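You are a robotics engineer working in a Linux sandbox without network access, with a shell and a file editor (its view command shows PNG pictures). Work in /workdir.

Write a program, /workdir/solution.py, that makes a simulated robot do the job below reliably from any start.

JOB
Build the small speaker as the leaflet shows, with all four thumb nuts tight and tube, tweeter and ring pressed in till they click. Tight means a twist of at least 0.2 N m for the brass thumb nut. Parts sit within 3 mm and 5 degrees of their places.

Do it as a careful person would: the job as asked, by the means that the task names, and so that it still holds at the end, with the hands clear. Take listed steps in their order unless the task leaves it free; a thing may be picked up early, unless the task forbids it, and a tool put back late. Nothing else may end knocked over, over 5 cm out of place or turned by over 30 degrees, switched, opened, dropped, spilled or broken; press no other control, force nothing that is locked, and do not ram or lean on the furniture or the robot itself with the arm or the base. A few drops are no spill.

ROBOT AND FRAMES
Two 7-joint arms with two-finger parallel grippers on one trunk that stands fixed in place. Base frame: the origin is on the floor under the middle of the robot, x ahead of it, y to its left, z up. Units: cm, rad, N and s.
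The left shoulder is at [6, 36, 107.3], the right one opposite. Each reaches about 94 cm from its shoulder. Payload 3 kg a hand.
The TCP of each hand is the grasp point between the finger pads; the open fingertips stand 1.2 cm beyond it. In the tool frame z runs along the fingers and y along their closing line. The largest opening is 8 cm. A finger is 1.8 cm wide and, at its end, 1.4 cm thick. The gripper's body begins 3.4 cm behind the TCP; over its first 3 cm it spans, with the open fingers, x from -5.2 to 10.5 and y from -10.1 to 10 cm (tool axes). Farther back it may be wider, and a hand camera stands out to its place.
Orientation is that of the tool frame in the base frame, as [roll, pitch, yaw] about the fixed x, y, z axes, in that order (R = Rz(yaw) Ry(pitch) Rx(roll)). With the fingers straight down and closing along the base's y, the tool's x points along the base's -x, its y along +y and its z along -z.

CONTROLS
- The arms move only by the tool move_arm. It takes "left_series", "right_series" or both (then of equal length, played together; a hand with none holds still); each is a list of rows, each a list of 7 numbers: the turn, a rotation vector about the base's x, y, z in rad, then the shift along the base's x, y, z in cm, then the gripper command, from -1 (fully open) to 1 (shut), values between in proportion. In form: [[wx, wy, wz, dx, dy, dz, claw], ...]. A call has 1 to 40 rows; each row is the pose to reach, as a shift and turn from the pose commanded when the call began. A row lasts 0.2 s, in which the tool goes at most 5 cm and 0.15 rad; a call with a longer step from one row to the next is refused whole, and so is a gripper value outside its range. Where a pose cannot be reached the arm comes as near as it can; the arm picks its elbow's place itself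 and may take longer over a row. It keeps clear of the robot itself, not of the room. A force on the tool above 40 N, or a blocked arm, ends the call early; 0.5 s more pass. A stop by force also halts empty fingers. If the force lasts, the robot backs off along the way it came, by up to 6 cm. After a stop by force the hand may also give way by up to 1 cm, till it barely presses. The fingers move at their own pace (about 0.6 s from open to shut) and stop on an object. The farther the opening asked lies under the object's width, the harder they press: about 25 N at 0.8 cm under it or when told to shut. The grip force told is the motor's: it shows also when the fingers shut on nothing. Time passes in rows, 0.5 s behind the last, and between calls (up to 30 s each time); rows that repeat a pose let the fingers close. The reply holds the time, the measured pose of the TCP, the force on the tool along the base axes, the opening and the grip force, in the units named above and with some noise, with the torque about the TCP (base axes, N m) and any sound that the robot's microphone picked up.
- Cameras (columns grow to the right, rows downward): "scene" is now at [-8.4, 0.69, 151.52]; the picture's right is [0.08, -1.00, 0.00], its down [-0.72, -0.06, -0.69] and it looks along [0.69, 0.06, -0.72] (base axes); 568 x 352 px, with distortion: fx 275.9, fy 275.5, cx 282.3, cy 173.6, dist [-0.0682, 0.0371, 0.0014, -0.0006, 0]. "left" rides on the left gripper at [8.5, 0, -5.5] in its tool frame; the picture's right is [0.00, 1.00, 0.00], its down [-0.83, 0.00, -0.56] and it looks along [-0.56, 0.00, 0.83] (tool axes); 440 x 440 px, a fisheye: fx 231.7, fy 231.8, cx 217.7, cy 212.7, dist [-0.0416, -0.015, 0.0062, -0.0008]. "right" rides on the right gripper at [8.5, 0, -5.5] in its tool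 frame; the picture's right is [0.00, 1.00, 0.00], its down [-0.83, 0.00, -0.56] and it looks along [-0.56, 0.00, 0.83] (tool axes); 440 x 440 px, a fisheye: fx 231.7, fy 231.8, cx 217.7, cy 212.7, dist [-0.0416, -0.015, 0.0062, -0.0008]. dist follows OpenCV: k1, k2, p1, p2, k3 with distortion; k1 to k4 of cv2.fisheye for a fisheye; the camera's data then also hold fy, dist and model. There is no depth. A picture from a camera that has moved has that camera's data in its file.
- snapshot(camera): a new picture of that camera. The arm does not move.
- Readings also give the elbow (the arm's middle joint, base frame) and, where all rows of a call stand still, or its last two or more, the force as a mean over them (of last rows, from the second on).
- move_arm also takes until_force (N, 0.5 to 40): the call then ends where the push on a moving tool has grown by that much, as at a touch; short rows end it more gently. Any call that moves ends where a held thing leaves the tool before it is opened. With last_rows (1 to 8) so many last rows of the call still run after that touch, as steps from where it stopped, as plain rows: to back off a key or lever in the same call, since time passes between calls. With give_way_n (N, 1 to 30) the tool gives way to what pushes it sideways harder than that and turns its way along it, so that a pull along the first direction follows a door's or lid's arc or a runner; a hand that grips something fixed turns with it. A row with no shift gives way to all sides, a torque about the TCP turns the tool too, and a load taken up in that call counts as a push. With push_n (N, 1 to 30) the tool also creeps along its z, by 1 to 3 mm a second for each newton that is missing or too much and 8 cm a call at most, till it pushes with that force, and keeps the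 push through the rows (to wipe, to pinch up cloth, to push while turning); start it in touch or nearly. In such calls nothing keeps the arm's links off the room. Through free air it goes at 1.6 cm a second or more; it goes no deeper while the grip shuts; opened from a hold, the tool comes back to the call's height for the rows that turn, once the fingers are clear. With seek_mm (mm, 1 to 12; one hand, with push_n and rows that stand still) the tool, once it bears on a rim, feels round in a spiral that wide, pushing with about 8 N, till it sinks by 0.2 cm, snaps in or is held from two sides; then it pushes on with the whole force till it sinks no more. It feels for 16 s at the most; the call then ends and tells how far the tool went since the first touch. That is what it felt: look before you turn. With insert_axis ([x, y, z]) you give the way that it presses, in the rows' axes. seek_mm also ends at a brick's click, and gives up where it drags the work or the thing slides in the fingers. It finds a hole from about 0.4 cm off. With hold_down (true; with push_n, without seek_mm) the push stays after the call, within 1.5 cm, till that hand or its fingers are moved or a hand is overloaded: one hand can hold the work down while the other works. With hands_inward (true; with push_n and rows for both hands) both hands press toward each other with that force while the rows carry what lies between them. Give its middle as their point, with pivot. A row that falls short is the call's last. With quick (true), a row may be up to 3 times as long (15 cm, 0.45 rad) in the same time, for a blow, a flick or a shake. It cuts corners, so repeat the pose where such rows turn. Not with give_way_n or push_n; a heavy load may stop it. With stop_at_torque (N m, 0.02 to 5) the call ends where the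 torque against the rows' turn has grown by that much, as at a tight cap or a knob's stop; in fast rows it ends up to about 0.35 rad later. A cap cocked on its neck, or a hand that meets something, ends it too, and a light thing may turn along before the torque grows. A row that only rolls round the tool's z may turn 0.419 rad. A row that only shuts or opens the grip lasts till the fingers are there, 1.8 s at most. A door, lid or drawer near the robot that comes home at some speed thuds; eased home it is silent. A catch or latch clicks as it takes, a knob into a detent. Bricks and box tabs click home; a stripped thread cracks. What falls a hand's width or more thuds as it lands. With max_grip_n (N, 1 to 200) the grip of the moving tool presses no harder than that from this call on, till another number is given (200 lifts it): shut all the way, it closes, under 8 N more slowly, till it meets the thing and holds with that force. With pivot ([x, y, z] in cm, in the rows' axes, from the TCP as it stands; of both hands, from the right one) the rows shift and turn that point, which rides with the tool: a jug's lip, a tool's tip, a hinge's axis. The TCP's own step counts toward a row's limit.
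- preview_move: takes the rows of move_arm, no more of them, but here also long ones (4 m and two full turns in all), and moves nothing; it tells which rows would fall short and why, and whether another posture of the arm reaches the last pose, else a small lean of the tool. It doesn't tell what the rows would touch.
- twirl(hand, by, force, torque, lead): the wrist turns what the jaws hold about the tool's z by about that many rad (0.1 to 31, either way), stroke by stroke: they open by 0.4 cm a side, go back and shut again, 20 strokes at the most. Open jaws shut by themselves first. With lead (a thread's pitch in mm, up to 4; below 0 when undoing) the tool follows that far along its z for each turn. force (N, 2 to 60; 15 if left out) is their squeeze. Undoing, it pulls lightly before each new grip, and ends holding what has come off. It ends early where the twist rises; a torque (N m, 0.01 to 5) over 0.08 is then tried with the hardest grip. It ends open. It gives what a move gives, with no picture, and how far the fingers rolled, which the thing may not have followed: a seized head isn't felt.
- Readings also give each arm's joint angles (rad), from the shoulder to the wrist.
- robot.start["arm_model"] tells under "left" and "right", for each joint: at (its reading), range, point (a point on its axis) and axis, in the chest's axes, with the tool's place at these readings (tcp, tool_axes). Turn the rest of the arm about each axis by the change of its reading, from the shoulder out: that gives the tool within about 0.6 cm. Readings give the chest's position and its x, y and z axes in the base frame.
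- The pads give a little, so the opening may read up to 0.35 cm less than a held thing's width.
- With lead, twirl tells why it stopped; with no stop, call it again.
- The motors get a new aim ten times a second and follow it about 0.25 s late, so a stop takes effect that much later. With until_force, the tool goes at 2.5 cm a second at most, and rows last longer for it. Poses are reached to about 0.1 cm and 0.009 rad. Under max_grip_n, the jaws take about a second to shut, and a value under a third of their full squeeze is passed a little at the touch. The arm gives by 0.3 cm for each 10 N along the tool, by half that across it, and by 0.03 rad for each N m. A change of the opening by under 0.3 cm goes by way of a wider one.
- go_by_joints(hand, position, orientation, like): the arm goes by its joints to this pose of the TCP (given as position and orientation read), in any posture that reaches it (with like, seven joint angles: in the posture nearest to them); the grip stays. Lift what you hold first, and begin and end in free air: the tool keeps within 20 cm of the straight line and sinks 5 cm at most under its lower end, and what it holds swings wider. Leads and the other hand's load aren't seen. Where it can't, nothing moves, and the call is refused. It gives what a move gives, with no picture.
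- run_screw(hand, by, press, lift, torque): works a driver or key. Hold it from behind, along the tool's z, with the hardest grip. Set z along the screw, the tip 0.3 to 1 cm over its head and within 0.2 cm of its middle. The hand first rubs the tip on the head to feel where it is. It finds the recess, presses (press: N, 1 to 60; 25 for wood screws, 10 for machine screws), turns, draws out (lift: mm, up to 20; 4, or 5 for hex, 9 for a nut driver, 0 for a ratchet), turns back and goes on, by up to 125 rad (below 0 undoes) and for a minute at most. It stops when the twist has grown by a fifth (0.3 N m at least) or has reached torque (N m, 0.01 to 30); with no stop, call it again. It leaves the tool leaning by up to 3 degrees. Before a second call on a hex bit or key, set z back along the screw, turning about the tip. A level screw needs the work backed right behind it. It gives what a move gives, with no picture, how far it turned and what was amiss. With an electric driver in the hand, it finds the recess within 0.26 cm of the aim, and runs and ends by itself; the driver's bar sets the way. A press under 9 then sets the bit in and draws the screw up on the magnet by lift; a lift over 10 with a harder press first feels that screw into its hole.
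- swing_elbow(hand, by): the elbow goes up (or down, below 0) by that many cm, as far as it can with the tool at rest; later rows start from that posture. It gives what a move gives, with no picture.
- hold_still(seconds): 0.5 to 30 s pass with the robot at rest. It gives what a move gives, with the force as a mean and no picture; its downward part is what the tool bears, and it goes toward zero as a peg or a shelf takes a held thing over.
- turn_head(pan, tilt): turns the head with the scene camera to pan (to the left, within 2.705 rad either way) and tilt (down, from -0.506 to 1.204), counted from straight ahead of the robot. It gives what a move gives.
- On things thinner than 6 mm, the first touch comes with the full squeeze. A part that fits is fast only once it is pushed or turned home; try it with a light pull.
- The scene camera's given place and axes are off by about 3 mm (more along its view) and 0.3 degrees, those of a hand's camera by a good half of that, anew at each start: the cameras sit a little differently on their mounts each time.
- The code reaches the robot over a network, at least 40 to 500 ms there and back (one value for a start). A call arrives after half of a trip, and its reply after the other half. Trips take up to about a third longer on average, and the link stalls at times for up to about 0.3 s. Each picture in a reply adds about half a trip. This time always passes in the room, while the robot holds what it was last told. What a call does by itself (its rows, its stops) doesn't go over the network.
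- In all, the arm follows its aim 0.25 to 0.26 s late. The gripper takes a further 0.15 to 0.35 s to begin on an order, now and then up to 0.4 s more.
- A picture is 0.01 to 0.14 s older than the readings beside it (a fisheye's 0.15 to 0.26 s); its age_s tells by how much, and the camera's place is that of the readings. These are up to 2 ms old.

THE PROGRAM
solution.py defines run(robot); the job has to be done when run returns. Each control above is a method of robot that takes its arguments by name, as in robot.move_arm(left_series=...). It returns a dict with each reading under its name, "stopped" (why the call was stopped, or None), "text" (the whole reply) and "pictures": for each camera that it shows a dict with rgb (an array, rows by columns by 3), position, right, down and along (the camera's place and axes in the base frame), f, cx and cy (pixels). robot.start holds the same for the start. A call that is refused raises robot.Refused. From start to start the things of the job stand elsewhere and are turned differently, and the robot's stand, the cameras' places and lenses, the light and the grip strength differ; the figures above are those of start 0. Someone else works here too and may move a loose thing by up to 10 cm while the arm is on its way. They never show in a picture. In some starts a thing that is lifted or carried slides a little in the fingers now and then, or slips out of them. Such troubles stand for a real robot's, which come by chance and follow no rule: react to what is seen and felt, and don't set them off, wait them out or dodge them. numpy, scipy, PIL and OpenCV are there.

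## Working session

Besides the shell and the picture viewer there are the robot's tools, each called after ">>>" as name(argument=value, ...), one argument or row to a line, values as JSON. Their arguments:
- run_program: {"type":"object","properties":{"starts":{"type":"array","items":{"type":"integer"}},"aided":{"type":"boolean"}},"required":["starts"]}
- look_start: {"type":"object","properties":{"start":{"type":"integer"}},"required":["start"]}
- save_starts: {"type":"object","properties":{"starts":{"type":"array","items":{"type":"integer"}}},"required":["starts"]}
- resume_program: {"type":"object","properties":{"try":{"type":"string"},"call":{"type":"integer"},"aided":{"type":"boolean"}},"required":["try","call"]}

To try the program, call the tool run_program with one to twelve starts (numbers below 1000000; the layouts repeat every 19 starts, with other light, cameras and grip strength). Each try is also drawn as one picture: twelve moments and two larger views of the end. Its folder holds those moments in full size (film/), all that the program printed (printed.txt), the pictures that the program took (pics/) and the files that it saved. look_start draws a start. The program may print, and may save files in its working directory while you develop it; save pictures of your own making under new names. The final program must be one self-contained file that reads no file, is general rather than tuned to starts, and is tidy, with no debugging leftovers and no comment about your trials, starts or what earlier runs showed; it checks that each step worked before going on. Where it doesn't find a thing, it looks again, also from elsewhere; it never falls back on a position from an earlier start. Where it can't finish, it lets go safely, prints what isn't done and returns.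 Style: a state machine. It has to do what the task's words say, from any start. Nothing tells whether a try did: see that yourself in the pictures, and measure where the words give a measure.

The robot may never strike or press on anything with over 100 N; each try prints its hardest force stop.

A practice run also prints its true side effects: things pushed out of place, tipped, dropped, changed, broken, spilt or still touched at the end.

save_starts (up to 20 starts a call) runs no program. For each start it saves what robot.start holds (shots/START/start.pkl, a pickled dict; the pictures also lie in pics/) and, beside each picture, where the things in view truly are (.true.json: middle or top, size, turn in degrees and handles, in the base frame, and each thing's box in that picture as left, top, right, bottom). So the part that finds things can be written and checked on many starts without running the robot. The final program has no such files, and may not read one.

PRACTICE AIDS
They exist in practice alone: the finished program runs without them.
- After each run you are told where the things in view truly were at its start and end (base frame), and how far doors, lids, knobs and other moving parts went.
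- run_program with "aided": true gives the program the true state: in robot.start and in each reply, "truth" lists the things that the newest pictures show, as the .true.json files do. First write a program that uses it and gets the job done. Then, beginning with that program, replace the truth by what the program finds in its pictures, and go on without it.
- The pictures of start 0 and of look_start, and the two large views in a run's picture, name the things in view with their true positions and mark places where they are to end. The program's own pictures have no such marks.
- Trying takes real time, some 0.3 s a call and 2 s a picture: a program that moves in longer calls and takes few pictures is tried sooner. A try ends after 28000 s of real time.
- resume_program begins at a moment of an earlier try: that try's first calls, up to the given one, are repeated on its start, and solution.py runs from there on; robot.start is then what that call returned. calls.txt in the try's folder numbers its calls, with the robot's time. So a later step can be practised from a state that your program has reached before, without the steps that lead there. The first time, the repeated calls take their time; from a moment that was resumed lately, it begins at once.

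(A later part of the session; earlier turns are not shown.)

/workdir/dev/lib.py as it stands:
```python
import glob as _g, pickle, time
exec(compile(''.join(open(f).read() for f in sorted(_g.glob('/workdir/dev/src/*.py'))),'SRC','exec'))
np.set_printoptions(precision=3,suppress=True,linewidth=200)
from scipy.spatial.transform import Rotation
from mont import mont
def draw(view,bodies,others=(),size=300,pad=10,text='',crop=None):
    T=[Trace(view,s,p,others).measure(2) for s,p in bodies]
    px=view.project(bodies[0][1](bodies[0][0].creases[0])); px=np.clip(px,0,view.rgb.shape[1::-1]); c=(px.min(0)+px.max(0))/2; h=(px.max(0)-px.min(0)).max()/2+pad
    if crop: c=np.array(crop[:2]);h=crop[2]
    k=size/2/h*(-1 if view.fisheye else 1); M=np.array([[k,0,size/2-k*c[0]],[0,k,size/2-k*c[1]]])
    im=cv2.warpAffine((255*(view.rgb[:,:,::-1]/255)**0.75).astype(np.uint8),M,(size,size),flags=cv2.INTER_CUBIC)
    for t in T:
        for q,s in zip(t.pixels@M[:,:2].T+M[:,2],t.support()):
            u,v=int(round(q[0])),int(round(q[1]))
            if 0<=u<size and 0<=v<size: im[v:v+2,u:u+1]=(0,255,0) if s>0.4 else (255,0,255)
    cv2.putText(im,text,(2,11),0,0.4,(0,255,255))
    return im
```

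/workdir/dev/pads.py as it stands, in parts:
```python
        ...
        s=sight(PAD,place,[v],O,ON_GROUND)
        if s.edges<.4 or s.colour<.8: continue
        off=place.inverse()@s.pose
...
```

>>> run_program(
  starts=[608,609,610,611,612,613,614,615,616,617,618,619],
)

```text
start 608: the program ran to its end; ended at 1220 s after 546 calls; force stops 0; side effects: none; picture: runs/047_start608/film.png
truly, at the start (base frame, cm): open speaker cabinet middle [76.5, 7.3, 79.3], turned -90.0 degrees; crossover board middle [66.1, 37.7, 74.7], turned 79.0 degrees; speaker baffle middle [59.0, 7.3, 74.9], turned -90.0 degrees; damping pad middle [73.0, 48.5, 74.7], turned -139.0 degrees; fibre gasket middle [77.5, 39.8, 74.6], turned -90.0 degrees; small woofer middle [78.0, 28.8, 76.0], turned -87.0 degrees; damping pad middle [64.1, -17.7, 75.0], turned -7.0 degrees; fibre gasket middle [77.5, -25.2, 74.6], turned -90.0 degrees; small woofer middle [78.0, -14.2, 76.0], turned -93.0 degrees; brass thumb nut middle [64.9, 27.2, 74.5], turned -177.0 degrees; brass thumb nut middle [56.0, 27.2, 74.5], turned 45.0 degrees; brass thumb nut middle [67.9, -32.0, 73.7], turned 35.0 degrees; brass thumb nut middle [50.5, -12.2, 73.9], turned 152.0 degrees; dome tweeter middle [58.0, -33.7, 74.8], turned -24.0 degrees; waveguide ring middle [74.6, -32.0, 74.2], turned 2.0 degrees; bass tube middle [87.1, 35.3, 76.0], turned -168.0 degrees
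truly, at the end (base frame, cm): open speaker cabinet middle [72.0, 2.2, 79.3], turned -87.0 degrees; crossover board middle [72.1, 2.2, 76.3], turned 94.0 degrees; speaker baffle middle [72.0, 2.3, 82.2], turned -87.0 degrees; fibre gasket middle [71.5, 10.8, 82.8], turned -87.0 degrees; small woofer middle [71.5, 10.8, 81.8], turned -87.0 degrees; fibre gasket middle [72.4, -6.2, 82.8], turned -87.0 degrees; small woofer middle [72.4, -6.2, 81.8], turned -87.0 degrees; brass thumb nut middle [75.7, 10.9, 84.6], turned -93.0 degrees; brass thumb nut middle [67.5, 10.5, 84.6], turned 126.0 degrees; brass thumb nut middle [68.4, -6.5, 84.6], turned 138.0 degrees; brass thumb nut middle [76.6, -6.0, 84.6], turned 172.0 degrees; dome tweeter middle [74.4, 2.4, 83.0], turned -32.0 degrees; waveguide ring middle [74.4, 2.4, 84.3], turned -60.0 degrees; bass tube middle [69.1, 2.2, 81.4], turned -167.0 degrees
tube: the tube is not where it was
The speaker is built.

start 609: the program ran to its end; ended at 1360 s after 618 calls; force stops 0; side effects: none; picture: runs/047_start609/film.png
truly, at the start (base frame, cm): open speaker cabinet middle [81.5, -7.7, 79.3], turned -90.0 degrees; crossover board middle [59.9, 33.4, 74.4], turned -29.0 degrees; speaker baffle middle [64.0, -7.7, 74.9], turned -90.0 degrees; damping pad middle [72.2, 23.6, 75.0], turned -90.0 degrees; fibre gasket middle [82.5, 24.8, 74.6], turned -90.0 degrees; small woofer middle [86.5, 14.7, 76.0], turned -106.0 degrees; damping pad middle [71.7, -29.1, 75.0], turned -139.0 degrees; fibre gasket middle [82.5, -40.2, 74.6], turned -90.0 degrees; small woofer middle [86.5, -30.5, 76.0], turned 75.0 degrees; brass thumb nut middle [54.9, -0.6, 73.7], turned -7.0 degrees; brass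 thumb nut middle [74.2, 31.7, 74.2], turned 6.0 degrees; brass thumb nut middle [73.9, -50.3, 73.7], turned 54.0 degrees; brass thumb nut middle [58.2, -44.5, 74.5], turned 67.0 degrees; dome tweeter middle [61.1, -51.0, 74.8], turned -14.0 degrees; waveguide ring middle [72.8, -39.3, 74.4], turned -91.0 degrees; bass tube middle [86.0, 34.1, 75.2], turned -87.0 degrees
truly, at the end (base frame, cm): open speaker cabinet middle [76.8, -14.1, 79.3], turned -88.0 degrees; speaker baffle middle [76.7, -14.2, 82.2], turned -88.0 degrees; fibre gasket middle [76.4, -5.7, 82.8], turned -88.0 degrees; small woofer middle [76.5, -5.7, 81.8], turned -87.0 degrees; small woofer middle [77.1, -22.6, 81.8], turned -88.0 degrees; brass thumb nut middle [80.5, -5.4, 84.6], turned 145.0 degrees; brass thumb nut middle [72.4, -5.8, 84.6], turned 151.0 degrees; brass thumb nut middle [73.0, -22.7, 84.6], turned -56.0 degrees; brass thumb nut middle [81.2, -22.4, 84.6], turned -112.0 degrees; dome tweeter middle [79.1, -14.1, 83.0], turned -6.0 degrees; waveguide ring middle [79.1, -14.1, 84.3], turned -145.0 degrees; bass tube middle [73.8, -14.3, 81.4], turned -141.0 degrees
right pad: the pad is not where it was
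right woofer: the woofer slipped out of the fingers
The speaker is built.

start 610: the program ran to its end; ended at 1252 s after 609 calls; force stops 0; side effects: none; picture: runs/047_start610/film.png
truly, at the start (base frame, cm): open speaker cabinet middle [81.5, 7.3, 79.3], turned -90.0 degrees; crossover board middle [58.9, 46.6, 74.5], turned 121.0 degrees; speaker baffle middle [64.0, 7.3, 74.9], turned -90.0 degrees; damping pad middle [71.4, 32.3, 75.0], turned 179.0 degrees; fibre gasket middle [82.5, 39.8, 74.6], turned -90.0 degrees; small woofer middle [83.0, 28.8, 76.0], turned -87.0 degrees; damping pad middle [72.9, -12.5, 75.0], turned -72.0 degrees; fibre gasket middle [82.5, -25.2, 74.6], turned -90.0 degrees; small woofer middle [83.0, -14.2, 76.0], turned -93.0 degrees; brass thumb nut middle [60.4, 39.5, 74.5], turned 133.0 degrees; brass thumb nut middle [69.5, 25.4, 74.5], turned 150.0 degrees; brass thumb nut middle [55.1, -30.7, 73.7], turned -101.0 degrees; brass thumb nut middle [60.7, -34.8, 73.7], turned 28.0 degrees; dome tweeter middle [69.5, -34.6, 74.8], turned 103.0 degrees; waveguide ring middle [70.8, -24.6, 74.4], turned -46.0 degrees; bass tube middle [68.9, 48.7, 75.2], turned 139.0 degrees
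truly, at the end (base frame, cm): open speaker cabinet middle [76.3, -4.5, 79.3], turned -90.0 degrees; crossover board middle [76.4, -4.4, 76.3], turned 90.0 degrees; speaker baffle middle [76.2, -4.5, 82.2], turned -90.0 degrees; fibre gasket middle [76.3, 3.9, 82.8], turned -90.0 degrees; small woofer middle [76.3, 3.9, 81.8], turned -90.0 degrees; fibre gasket middle [76.2, -13.0, 82.8], turned -90.0 degrees; small woofer middle [76.2, -13.0, 81.8], turned 90.0 degrees; brass thumb nut middle [72.3, 4.1, 84.6], turned 129.0 degrees; brass thumb nut middle [80.5, 4.0, 84.6], turned -176.0 degrees; brass thumb nut middle [80.4, -13.0, 84.6], turned 61.0 degrees; brass thumb nut middle [72.2, -12.9, 84.6], turned -75.0 degrees; dome tweeter middle [78.6, -4.6, 83.0], turned 118.0 degrees; waveguide ring middle [78.6, -4.6, 84.3], turned -99.0 degrees; bass tube middle [73.3, -4.5, 81.4], turned 120.0 degrees
The speaker is built.

start 611: the program ran to its end; ended at 1219 s after 582 calls; force stops 0; side effects: none; picture: runs/047_start611/film.png
truly, at the start (base frame, cm): open speaker cabinet middle [81.5, 2.3, 79.3], turned -90.0 degrees; crossover board middle [86.8, 43.6, 73.9], turned -6.0 degrees; speaker baffle middle [64.0, 2.3, 74.9], turned -90.0 degrees; damping pad middle [72.1, 31.1, 75.0], turned 141.0 degrees; fibre gasket middle [82.5, 34.8, 74.6], turned -90.0 degrees; small woofer middle [73.7, 22.8, 76.0], turned 93.0 degrees; damping pad middle [67.8, -19.3, 75.0], turned 109.0 degrees; fibre gasket middle [82.5, -30.2, 74.6], turned -90.0 degrees; small woofer middle [84.1, -22.1, 76.0], turned 82.0 degrees; brass thumb nut middle [56.8, 21.3, 74.5], turned -1.0 degrees; brass thumb nut middle [58.9, 43.8, 73.7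], turned 109.0 degrees; brass thumb nut middle [55.7, -22.3, 74.1], turned -15.0 degrees; brass thumb nut middle [56.7, -31.1, 74.5], turned -76.0 degrees; dome tweeter middle [68.8, -35.6, 75.6], turned -3.0 degrees; waveguide ring middle [83.1, -38.0, 73.6], turned -19.0 degrees; bass tube middle [58.4, 37.0, 76.0], turned -127.0 degrees
truly, at the end (base frame, cm): open speaker cabinet middle [76.1, -5.5, 79.3], turned -92.0 degrees; crossover board middle [76.2, -5.5, 76.3], turned -92.0 degrees; speaker baffle middle [76.2, -5.5, 82.2], turned -92.0 degrees; fibre gasket middle [76.5, 3.0, 82.8], turned -92.0 degrees; small woofer middle [76.5, 3.0, 81.8], turned 88.0 degrees; fibre gasket middle [75.9, -14.0, 82.8], turned -92.0 degrees; small woofer middle [76.0, -14.0, 81.8], turned 88.0 degrees; brass thumb nut middle [80.5, 2.8, 84.6], turned 70.0 degrees; brass thumb nut middle [72.3, 3.1, 84.6], turned 61.0 degrees; brass thumb nut middle [80.0, -14.2, 84.6], turned 139.0 degrees; brass thumb nut middle [71.8, -13.9, 84.6], turned 93.0 degrees; dome tweeter middle [78.6, -5.6, 83.0], turned -10.0 degrees; waveguide ring middle [78.6, -5.6, 84.3], turned 68.0 degrees; bass tube middle [73.3, -5.4, 81.4], turned -145.0 degrees
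left front nut: the nut did not catch its thread
The speaker is built.

start 612: the program ran to its end; ended at 1288 s after 631 calls; force stops 0; side effects: none; picture: runs/047_start612/film.png
truly, at the start (base frame, cm): open speaker cabinet middle [76.5, 2.3, 79.3], turned -90.0 degrees; crossover board middle [65.2, 42.9, 74.4], turned 159.0 degrees; speaker baffle middle [59.0, 2.3, 74.9], turned -90.0 degrees; damping pad middle [63.6, 30.4, 75.0], turned -29.0 degrees; fibre gasket middle [77.5, 34.8, 74.6], turned -90.0 degrees; small woofer middle [76.1, 25.1, 76.0], turned 95.0 degrees; damping pad middle [65.0, -19.2, 75.0], turned -86.0 degrees; fibre gasket middle [77.5, -30.2, 74.6], turned -90.0 degrees; small woofer middle [78.0, -19.2, 76.0], turned -93.0 degrees; brass thumb nut middle [50.0, 24.4, 73.7], turned 82.0 degrees; brass thumb nut middle [52.1, 44.5, 73.7], turned 7.0 degrees; brass thumb nut middle [50.1, -16.8, 74.2], turned 82.0 degrees; brass thumb nut middle [55.6, -39.8, 73.7], turned -51.0 degrees; dome tweeter middle [62.6, -27.0, 75.6], turned -107.0 degrees; waveguide ring middle [63.4, -36.5, 74.3], turned 18.0 degrees; bass tube middle [52.5, 35.0, 76.0], turned -78.0 degrees
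truly, at the end (base frame, cm): open speaker cabinet middle [72.8, 1.9, 79.3], turned -93.0 degrees; speaker baffle middle [72.9, 1.9, 82.2], turned -93.0 degrees; fibre gasket middle [73.3, 10.4, 82.8], turned -93.0 degrees; small woofer middle [73.4, 10.4, 81.8], turned 87.0 degrees; fibre gasket middle [72.4, -6.5, 82.8], turned -93.0 degrees; small woofer middle [72.4, -6.6, 81.8], turned -93.0 degrees; brass thumb nut middle [77.4, 10.1, 84.6], turned 88.0 degrees; brass thumb nut middle [69.2, 10.6, 84.6], turned 120.0 degrees; brass thumb nut middle [76.4, -6.8, 84.6], turned -69.0 degrees; brass thumb nut middle [68.3, -6.4, 84.6], turned 39.0 degrees; dome tweeter middle [75.3, 1.8, 83.0], turned -104.0 degrees; waveguide ring middle [75.3, 1.8, 84.3], turned -48.0 degrees; bass tube middle [70.0, 2.1, 81.4], turned -72.0 degrees
baffle: the baffle slipped out of the fingers
right rear nut: the nut slipped out of the fingers
right rear nut: the nut slipped out of the fingers
The speaker is built.

start 613: the program ran to its end; ended at 1330 s after 596 calls; force stops 0; side effects: none; picture: runs/047_start613/film.png
truly, at the start (base frame, cm): open speaker cabinet middle [80.6, -4.5, 79.3], turned -89.0 degrees; crossover board middle [63.6, 39.9, 73.9], turned -160.0 degrees; speaker baffle middle [63.1, -4.6, 74.9], turned -89.0 degrees; damping pad middle [69.4, 14.4, 75.0], turned 168.0 degrees; fibre gasket middle [81.3, 28.0, 74.6], turned -89.0 degrees; small woofer middle [81.9, 17.0, 76.0], turned -86.0 degrees; damping pad middle [72.0, -40.4, 75.0], turned -10.0 degrees; fibre gasket middle [81.9, -37.0, 74.6], turned -89.0 degrees; small woofer middle [79.8, -26.3, 76.0], turned -175.0 degrees; brass thumb nut middle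 [76.0, 34.5, 74.0], turned 30.0 degrees; brass thumb nut middle [55.9, 22.9, 74.5], turned 18.0 degrees; brass thumb nut middle [55.2, -37.2, 74.1], turned 84.0 degrees; brass thumb nut middle [73.6, -33.5, 74.5], turned -75.0 degrees; dome tweeter middle [57.6, -22.8, 75.6], turned -102.0 degrees; waveguide ring middle [66.5, -27.3, 74.4], turned -114.0 degrees; bass tube middle [81.9, 38.8, 74.6], turned -164.0 degrees
truly, at the end (base frame, cm): open speaker cabinet middle [75.5, -2.9, 79.3], turned -90.0 degrees; crossover board middle [75.5, -2.9, 76.3], turned -89.0 degrees; speaker baffle middle [75.4, -3.0, 82.2], turned -90.0 degrees; fibre gasket middle [75.4, 5.5, 82.8], turned -90.0 degrees; small woofer middle [75.5, 5.5, 81.8], turned -89.0 degrees; fibre gasket middle [75.5, -11.5, 82.8], turned -90.0 degrees; small woofer middle [75.5, -11.5, 81.8], turned 90.0 degrees; brass thumb nut middle [71.3, 5.5, 84.6], turned 141.0 degrees; brass thumb nut middle [79.5, 5.6, 84.6], turned 107.0 degrees; brass thumb nut middle [71.5, -11.5, 84.6], turned -122.0 degrees; brass thumb nut middle [79.7, -11.4, 84.6], turned 146.0 degrees; dome tweeter middle [77.8, -3.0, 83.0], turned -111.0 degrees; waveguide ring middle [77.8, -3.0, 84.3], turned -134.0 degrees; bass tube middle [72.5, -3.0, 81.4], turned -153.0 degrees
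left woofer: the woofer is not where it was
The speaker is built.

start 614: the program ran to its end; ended at 1207 s after 549 calls; force stops 0; side effects: none; picture: runs/047_start614/film.png
truly, at the start (base frame, cm): open speaker cabinet middle [81.5, -2.7, 79.3], turned -90.0 degrees; crossover board middle [60.9, 30.8, 74.7], turned -74.0 degrees; speaker baffle middle [64.0, -2.7, 74.9], turned -90.0 degrees; damping pad middle [65.5, 18.3, 75.0], turned 104.0 degrees; fibre gasket middle [82.5, 29.8, 74.6], turned -90.0 degrees; small woofer middle [83.0, 18.8, 76.0], turned -87.0 degrees; damping pad middle [60.4, -36.5, 75.0], turned -100.0 degrees; fibre gasket middle [82.5, -35.2, 74.6], turned -90.0 degrees; small woofer middle [83.0, -24.2, 76.0], turned -93.0 degrees; brass thumb nut middle [55.7, 22.4, 74.1], turned 97.0 degrees; brass thumb nut middle [60.5, 40.6, 73.7], turned -162.0 degrees; brass thumb nut middle [73.3, -23.4, 74.5], turned 89.0 degrees; brass thumb nut middle [60.2, -43.6, 73.7], turned 125.0 degrees; dome tweeter middle [86.8, -44.0, 74.8], turned -153.0 degrees; waveguide ring middle [69.4, -37.8, 74.4], turned 152.0 degrees; bass tube middle [81.9, 39.4, 75.2], turned -99.0 degrees
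truly, at the end (base frame, cm): open speaker cabinet middle [76.9, -8.1, 79.3], turned -92.0 degrees; crossover board middle [76.9, -8.1, 76.3], turned -92.0 degrees; speaker baffle middle [76.8, -8.2, 82.2], turned -93.0 degrees; fibre gasket middle [77.2, 0.3, 82.8], turned -93.0 degrees; small woofer middle [77.2, 0.3, 81.8], turned -93.0 degrees; fibre gasket middle [76.4, -16.7, 82.8], turned -93.0 degrees; small woofer middle [76.5, -16.7, 81.8], turned -93.0 degrees; brass thumb nut middle [81.4, 0.2, 84.6], turned 161.0 degrees; brass thumb nut middle [73.2, 0.6, 84.6], turned -128.0 degrees; brass thumb nut middle [80.6, -16.8, 84.6], turned 148.0 degrees; brass thumb nut middle [72.4, -16.4, 84.6], turned 16.0 degrees; dome tweeter middle [79.2, -8.3, 83.0], turned 137.0 degrees; waveguide ring middle [79.2, -8.3, 84.3], turned 159.0 degrees; bass tube middle [73.9, -8.0, 81.4], turned -109.0 degrees
The speaker is built.

start 615: the program ran to its end; ended at 1407 s after 577 calls; force stops 0; side effects: none; picture: runs/047_start615/film.png
truly, at the start (base frame, cm): open speaker cabinet middle [71.5, -2.7, 79.3], turned -90.0 degrees; crossover board middle [61.0, 39.2, 74.3], turned -130.0 degrees; speaker baffle middle [54.0, -2.7, 74.9], turned -90.0 degrees; damping pad middle [49.9, 17.0, 75.0], turned 70.0 degrees; fibre gasket middle [72.5, 29.8, 74.6], turned -90.0 degrees; small woofer middle [70.6, 21.2, 76.0], turned 108.0 degrees; damping pad middle [51.3, -23.7, 75.0], turned -5.0 degrees; fibre gasket middle [72.5, -35.2, 74.6], turned -90.0 degrees; small woofer middle [69.2, -23.9, 76.0], turned -56.0 degrees; brass thumb nut middle [54.4, 28.3, 74.5], turned 120.0 degrees; brass thumb nut middle [68.4, 38.5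, 73.7], turned 31.0 degrees; brass thumb nut middle [45.1, -29.4, 73.7], turned -11.0 degrees; brass thumb nut middle [56.3, -38.5, 74.5], turned -108.0 degrees; dome tweeter middle [71.6, -44.2, 74.8], turned 19.0 degrees; waveguide ring middle [51.5, -44.8, 73.6], turned -132.0 degrees; bass tube middle [74.4, 39.4, 75.2], turned 176.0 degrees
truly, at the end (base frame, cm): open speaker cabinet middle [66.0, 1.3, 79.3], turned -91.0 degrees; crossover board middle [66.0, 1.2, 76.3], turned -91.0 degrees; speaker baffle middle [65.9, 1.3, 82.2], turned -91.0 degrees; fibre gasket middle [66.1, 9.8, 82.8], turned -91.0 degrees; small woofer middle [66.1, 9.8, 81.8], turned 89.0 degrees; fibre gasket middle [65.9, -7.2, 82.8], turned -91.0 degrees; small woofer middle [65.9, -7.3, 81.8], turned -91.0 degrees; brass thumb nut middle [70.3, 9.7, 84.6], turned -164.0 degrees; brass thumb nut middle [62.1, 9.8, 84.6], turned 65.0 degrees; brass thumb nut middle [70.0, -7.3, 84.6], turned 151.0 degrees; brass thumb nut middle [61.8, -7.2, 84.6], turned 106.0 degrees; dome tweeter middle [68.3, 1.3, 83.0], turned 0.0 degrees; waveguide ring middle [68.3, 1.3, 84.3], turned -46.0 degrees; bass tube middle [63.1, 1.4, 81.4], turned -175.0 degrees
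left gasket: the gasket slipped out of the fingers
left gasket: the fingers did not shut on the gasket as planned
right front nut: the fingers did not shut on the nut as planned
right front nut: the nut is not where it was
right front nut: the nut slipped out of the fingers
tweeter: the tweeter slipped out of the fingers
The speaker is built.

start 616: the program ran to its end; ended at 1051 s after 498 calls; force stops 0; side effects: none; picture: runs/047_start616/film.png
truly, at the start (base frame, cm): open speaker cabinet middle [77.7, -2.3, 79.3], turned -90.0 degrees; crossover board middle [65.9, 36.5, 74.6], turned -93.0 degrees; speaker baffle middle [60.2, -2.5, 74.9], turned -90.0 degrees; damping pad middle [73.9, 38.9, 74.7], turned 16.0 degrees; fibre gasket middle [78.4, 30.2, 74.6], turned -90.0 degrees; small woofer middle [79.0, 19.2, 76.0], turned -87.0 degrees; damping pad middle [55.6, -22.1, 75.0], turned -88.0 degrees; fibre gasket middle [78.9, -34.8, 74.6], turned -90.0 degrees; small woofer middle [65.7, -24.7, 76.0], turned 96.0 degrees; brass thumb nut middle [65.2, 21.9, 74.5], turned -127.0 degrees; brass thumb nut middle [53.8, 26.8, 74.5], turned 9.0 degrees; brass thumb nut middle [49.1, -46.5, 73.7], turned 43.0 degrees; brass thumb nut middle [83.0, -43.5, 73.7], turned -6.0 degrees; dome tweeter middle [68.5, -44.4, 74.8], turned 160.0 degrees; waveguide ring middle [64.9, -32.7, 74.4], turned 132.0 degrees; bass tube middle [54.4, 33.5, 76.0], turned -126.0 degrees
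truly, at the end (base frame, cm): open speaker cabinet middle [74.4, -3.9, 79.3], turned -89.0 degrees; crossover board middle [74.4, -3.9, 76.3], turned -88.0 degrees; speaker baffle middle [74.5, -3.8, 82.2], turned -89.0 degrees; fibre gasket middle [74.4, 4.6, 82.8], turned -89.0 degrees; small woofer middle [74.4, 4.6, 81.8], turned -89.0 degrees; fibre gasket middle [74.7, -12.4, 82.8], turned -89.0 degrees; small woofer middle [74.7, -12.3, 81.8], turned 91.0 degrees; brass thumb nut middle [78.4, 4.7, 84.6], turned -72.0 degrees; brass thumb nut middle [70.2, 4.5, 84.6], turned 103.0 degrees; brass thumb nut middle [70.5, -12.5, 84.6], turned -119.0 degrees; brass thumb nut middle [78.7, -12.3, 84.6], turned -119.0 degrees; dome tweeter middle [76.9, -3.8, 83.0], turned 175.0 degrees; waveguide ring middle [76.9, -3.8, 84.3], turned 100.0 degrees; bass tube middle [71.6, -3.9, 81.4], turned -129.0 degrees
baffle: the baffle slipped out of the fingers
The speaker is built.

start 617: the program ran to its end; ended at 1162 s after 468 calls; force stops 0; side effects: none; picture: runs/047_start617/film.png
truly, at the start (base frame, cm): open speaker cabinet middle [71.5, -7.7, 79.3], turned -90.0 degrees; crossover board middle [57.9, 22.9, 74.7], turned 95.0 degrees; speaker baffle middle [54.0, -7.7, 74.9], turned -90.0 degrees; damping pad middle [48.5, 11.6, 75.0], turned 159.0 degrees; fibre gasket middle [72.5, 24.8, 74.6], turned -90.0 degrees; small woofer middle [82.3, 22.8, 76.0], turned 179.0 degrees; damping pad middle [61.8, -27.6, 75.0], turned 19.0 degrees; fibre gasket middle [72.5, -40.2, 74.6], turned -90.0 degrees; small woofer middle [76.7, -31.0, 76.0], turned -109.0 degrees; brass thumb nut middle [63.7, 34.6, 73.7], turned 30.0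 degrees; brass thumb nut middle [52.8, 34.7, 73.7], turned 131.0 degrees; brass thumb nut middle [59.2, -39.4, 74.5], turned 80.0 degrees; brass thumb nut middle [48.0, -31.4, 74.5], turned 149.0 degrees; dome tweeter middle [63.4, -49.6, 74.8], turned 15.0 degrees; waveguide ring middle [47.8, -42.0, 74.4], turned -84.0 degrees; bass tube middle [60.8, 12.6, 76.0], turned 147.0 degrees
truly, at the end (base frame, cm): open speaker cabinet middle [67.7, -6.9, 79.3], turned -90.0 degrees; crossover board middle [67.8, -6.9, 76.3], turned 90.0 degrees; speaker baffle middle [67.8, -6.9, 82.2], turned -90.0 degrees; fibre gasket middle [67.8, 1.6, 82.8], turned -90.0 degrees; small woofer middle [67.8, 1.7, 81.8], turned -90.0 degrees; fibre gasket middle [67.7, -15.4, 82.8], turned -90.0 degrees; small woofer middle [67.7, -15.4, 81.8], turned -90.0 degrees; brass thumb nut middle [63.7, 1.7, 84.6], turned -38.0 degrees; brass thumb nut middle [71.9, 1.6, 84.6], turned -122.0 degrees; brass thumb nut middle [63.6, -15.3, 84.6], turned -96.0 degrees; brass thumb nut middle [71.8, -15.4, 84.6], turned -5.0 degrees; dome tweeter middle [70.2, -6.9, 83.0], turned 22.0 degrees; waveguide ring middle [70.2, -6.9, 84.3], turned -68.0 degrees; bass tube middle [64.9, -6.9, 81.4], turned -162.0 degrees
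baffle: the baffle slipped out of the fingers
right rear nut: the nut slipped out of the fingers
The speaker is built.

start 618: the program ran to its end; ended at 1003 s after 478 calls; force stops 0; side effects: none; picture: runs/047_start618/film.png
truly, at the start (base frame, cm): open speaker cabinet middle [76.5, -2.7, 79.3], turned -90.0 degrees; crossover board middle [65.7, 29.5, 74.7], turned -4.0 degrees; speaker baffle middle [59.0, -2.7, 74.9], turned -90.0 degrees; damping pad middle [69.0, 37.9, 74.7], turned 43.0 degrees; fibre gasket middle [77.5, 29.8, 74.6], turned -90.0 degrees; small woofer middle [78.0, 18.8, 76.0], turned -87.0 degrees; damping pad middle [64.1, -29.2, 75.0], turned -62.0 degrees; fibre gasket middle [77.5, -35.2, 74.6], turned -90.0 degrees; small woofer middle [78.0, -24.2, 76.0], turned -93.0 degrees; brass thumb nut middle [56.5, 39.5, 73.7], turned -135.0 degrees; brass thumb nut middle [55.5, 26.2, 74.5], turned 19.0 degrees; brass thumb nut middle [50.6, -33.1, 74.0], turned 150.0 degrees; brass thumb nut middle [66.5, -46.0, 73.7], turned -151.0 degrees; dome tweeter middle [66.0, -40.1, 75.6], turned -88.0 degrees; waveguide ring middle [56.5, -45.3, 73.6], turned 174.0 degrees; bass tube middle [67.1, 22.3, 76.0], turned 17.0 degrees
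truly, at the end (base frame, cm): open speaker cabinet middle [71.6, -6.1, 79.3], turned -91.0 degrees; crossover board middle [71.6, -6.1, 76.3], turned 89.0 degrees; speaker baffle middle [71.6, -6.2, 82.2], turned -91.0 degrees; fibre gasket middle [71.7, 2.3, 82.8], turned -91.0 degrees; small woofer middle [71.7, 2.3, 81.8], turned -91.0 degrees; fibre gasket middle [71.5, -14.7, 82.8], turned -91.0 degrees; small woofer middle [71.5, -14.6, 81.8], turned -91.0 degrees; brass thumb nut middle [67.7, 2.4, 84.6], turned -163.0 degrees; brass thumb nut middle [75.9, 2.3, 84.6], turned 65.0 degrees; brass thumb nut middle [75.6, -14.7, 84.6], turned -44.0 degrees; brass thumb nut middle [67.4, -14.6, 84.6], turned 91.0 degrees; dome tweeter middle [74.0, -6.2, 83.0], turned -84.0 degrees; waveguide ring middle [74.0, -6.2, 84.3], turned -126.0 degrees; bass tube middle [68.7, -6.1, 81.4], turned 24.0 degrees
The speaker is built.

start 619: the program ran to its end; ended at 1141 s after 495 calls; force stops 0; side effects: none; picture: runs/047_start619/film.png
truly, at the start (base frame, cm): open speaker cabinet middle [71.5, -7.7, 79.3], turned -90.0 degrees; crossover board middle [55.5, 30.5, 74.7], turned 145.0 degrees; speaker baffle middle [54.0, -7.7, 74.9], turned -90.0 degrees; damping pad middle [58.6, 17.1, 75.0], turned -170.0 degrees; fibre gasket middle [72.5, 24.8, 74.6], turned -90.0 degrees; small woofer middle [74.9, 15.6, 76.0], turned -118.0 degrees; damping pad middle [60.0, -29.2, 75.0], turned -86.0 degrees; fibre gasket middle [72.5, -40.2, 74.6], turned -90.0 degrees; small woofer middle [69.5, -30.3, 76.0], turned -5.0 degrees; brass thumb nut middle [66.3, 35.2, 73.7], turned -128.0 degrees; brass thumb nut middle [51.9, 21.1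, 74.5], turned 73.0 degrees; brass thumb nut middle [45.4, -25.4, 73.9], turned 173.0 degrees; brass thumb nut middle [49.0, -36.8, 74.5], turned -10.0 degrees; dome tweeter middle [46.3, -49.1, 74.8], turned -5.0 degrees; waveguide ring middle [58.3, -44.0, 74.4], turned 140.0 degrees; bass tube middle [47.1, 27.9, 76.0], turned -94.0 degrees
truly, at the end (base frame, cm): open speaker cabinet middle [71.6, -7.8, 79.3], turned -90.0 degrees; crossover board middle [71.7, -7.8, 76.3], turned 90.0 degrees; speaker baffle middle [71.7, -7.8, 82.2], turned -90.0 degrees; fibre gasket middle [71.7, 0.7, 82.8], turned -90.0 degrees; small woofer middle [71.7, 0.7, 81.8], turned -90.0 degrees; fibre gasket middle [71.7, -16.2, 82.8], turned -90.0 degrees; small woofer middle [71.6, -16.3, 81.8], turned -90.0 degrees; brass thumb nut middle [67.6, 0.7, 84.6], turned -136.0 degrees; brass thumb nut middle [75.8, 0.7, 84.6], turned 108.0 degrees; brass thumb nut middle [67.5, -16.3, 84.6], turned -15.0 degrees; brass thumb nut middle [75.7, -16.3, 84.6], turned 178.0 degrees; dome tweeter middle [74.1, -7.8, 83.0], turned 20.0 degrees; waveguide ring middle [74.1, -7.8, 84.3], turned 141.0 degrees; bass tube middle [68.8, -7.8, 81.4], turned -88.0 degrees
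right pad: the pad is not where it was
The speaker is built.
```

```bash
cd /workdir/dev; cp -r src src_047; cp ../solution.py solution_047.py
```

```text
(no output)
```

```bash
cd /workdir/dev; sed -i 's/if s.edges<.4 or s.colour<.8: continue/if s.edges<.4 or s.colour<.8 or s.shown<.8: continue/' pads.py; time OMP_NUM_THREADS=1 timeout 400 python pads.py 047
```

```text
608 {1: '0.11 cm/0.2 deg', -1: '0.01 cm/0.7 deg'}
609 {1: '0.04 cm/0.4 deg', -1: '0.19 cm/0.4 deg'}
610 {1: '0.03 cm/0.1 deg', -1: '0.12 cm/0.4 deg'}
611 {1: '0.16 cm/0.4 deg', -1: '0.13 cm/0.3 deg'}
612 {1: '0.10 cm/0.6 deg', -1: '0.05 cm/0.0 deg'}
613 {1: '0.15 cm/0.4 deg', -1: '0.10 cm/0.5 deg'}
614 {1: '0.10 cm/0.2 deg', -1: '0.11 cm/0.1 deg'}
615 {1: '0.21 cm/0.2 deg', -1: '0.14 cm/0.2 deg'}
616 {1: '0.04 cm/1.5 deg', -1: '0.04 cm/0.3 deg'}
617 {1: '0.06 cm/0.4 deg', -1: '0.14 cm/0.2 deg'}
618 {1: '0.06 cm/1.1 deg', -1: '0.06 cm/0.3 deg'}
619 {1: '0.05 cm/0.9 deg', -1: '0.10 cm/0.5 deg'}
real	1m26.748s
user	1m25.104s
sys	0m0.678s
```

View /tmp/m.png

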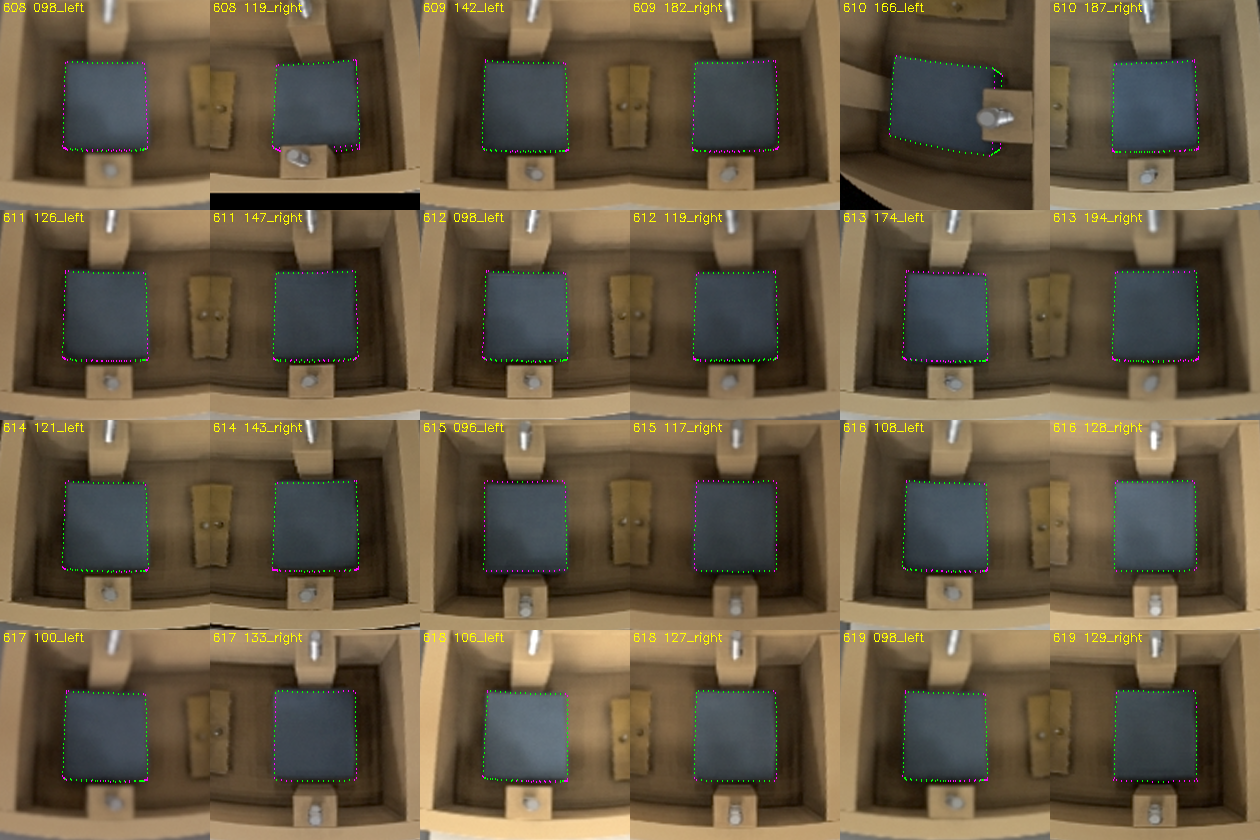

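```bash
cd /workdir/dev; python - <<'E'
import cv2,glob,numpy as np
rows=[]
for r in ('609','612'):
    fs=[f for f in sorted(glob.glob('/workdir/runs/047_start%s/pics/*.png'%r)) if 'scene' not in f and '/000_' not in f]
    ims=[]
    for f in fs[24:42]+fs[-9:]:
        im=cv2.resize(cv2.imread(f)[:360],(212,174),interpolation=cv2.INTER_AREA); cv2.putText(im,r+' '+f.split('/')[-1][:5],(2,170),0,0.45,(0,0,255)); ims.append(im)
    rows+=[np.hstack(ims[k:k+9]) for k in range(0,27,9)]
cv2.imwrite('/tmp/m2.png',np.vstack(rows))
E
```

```text
(no output)
```

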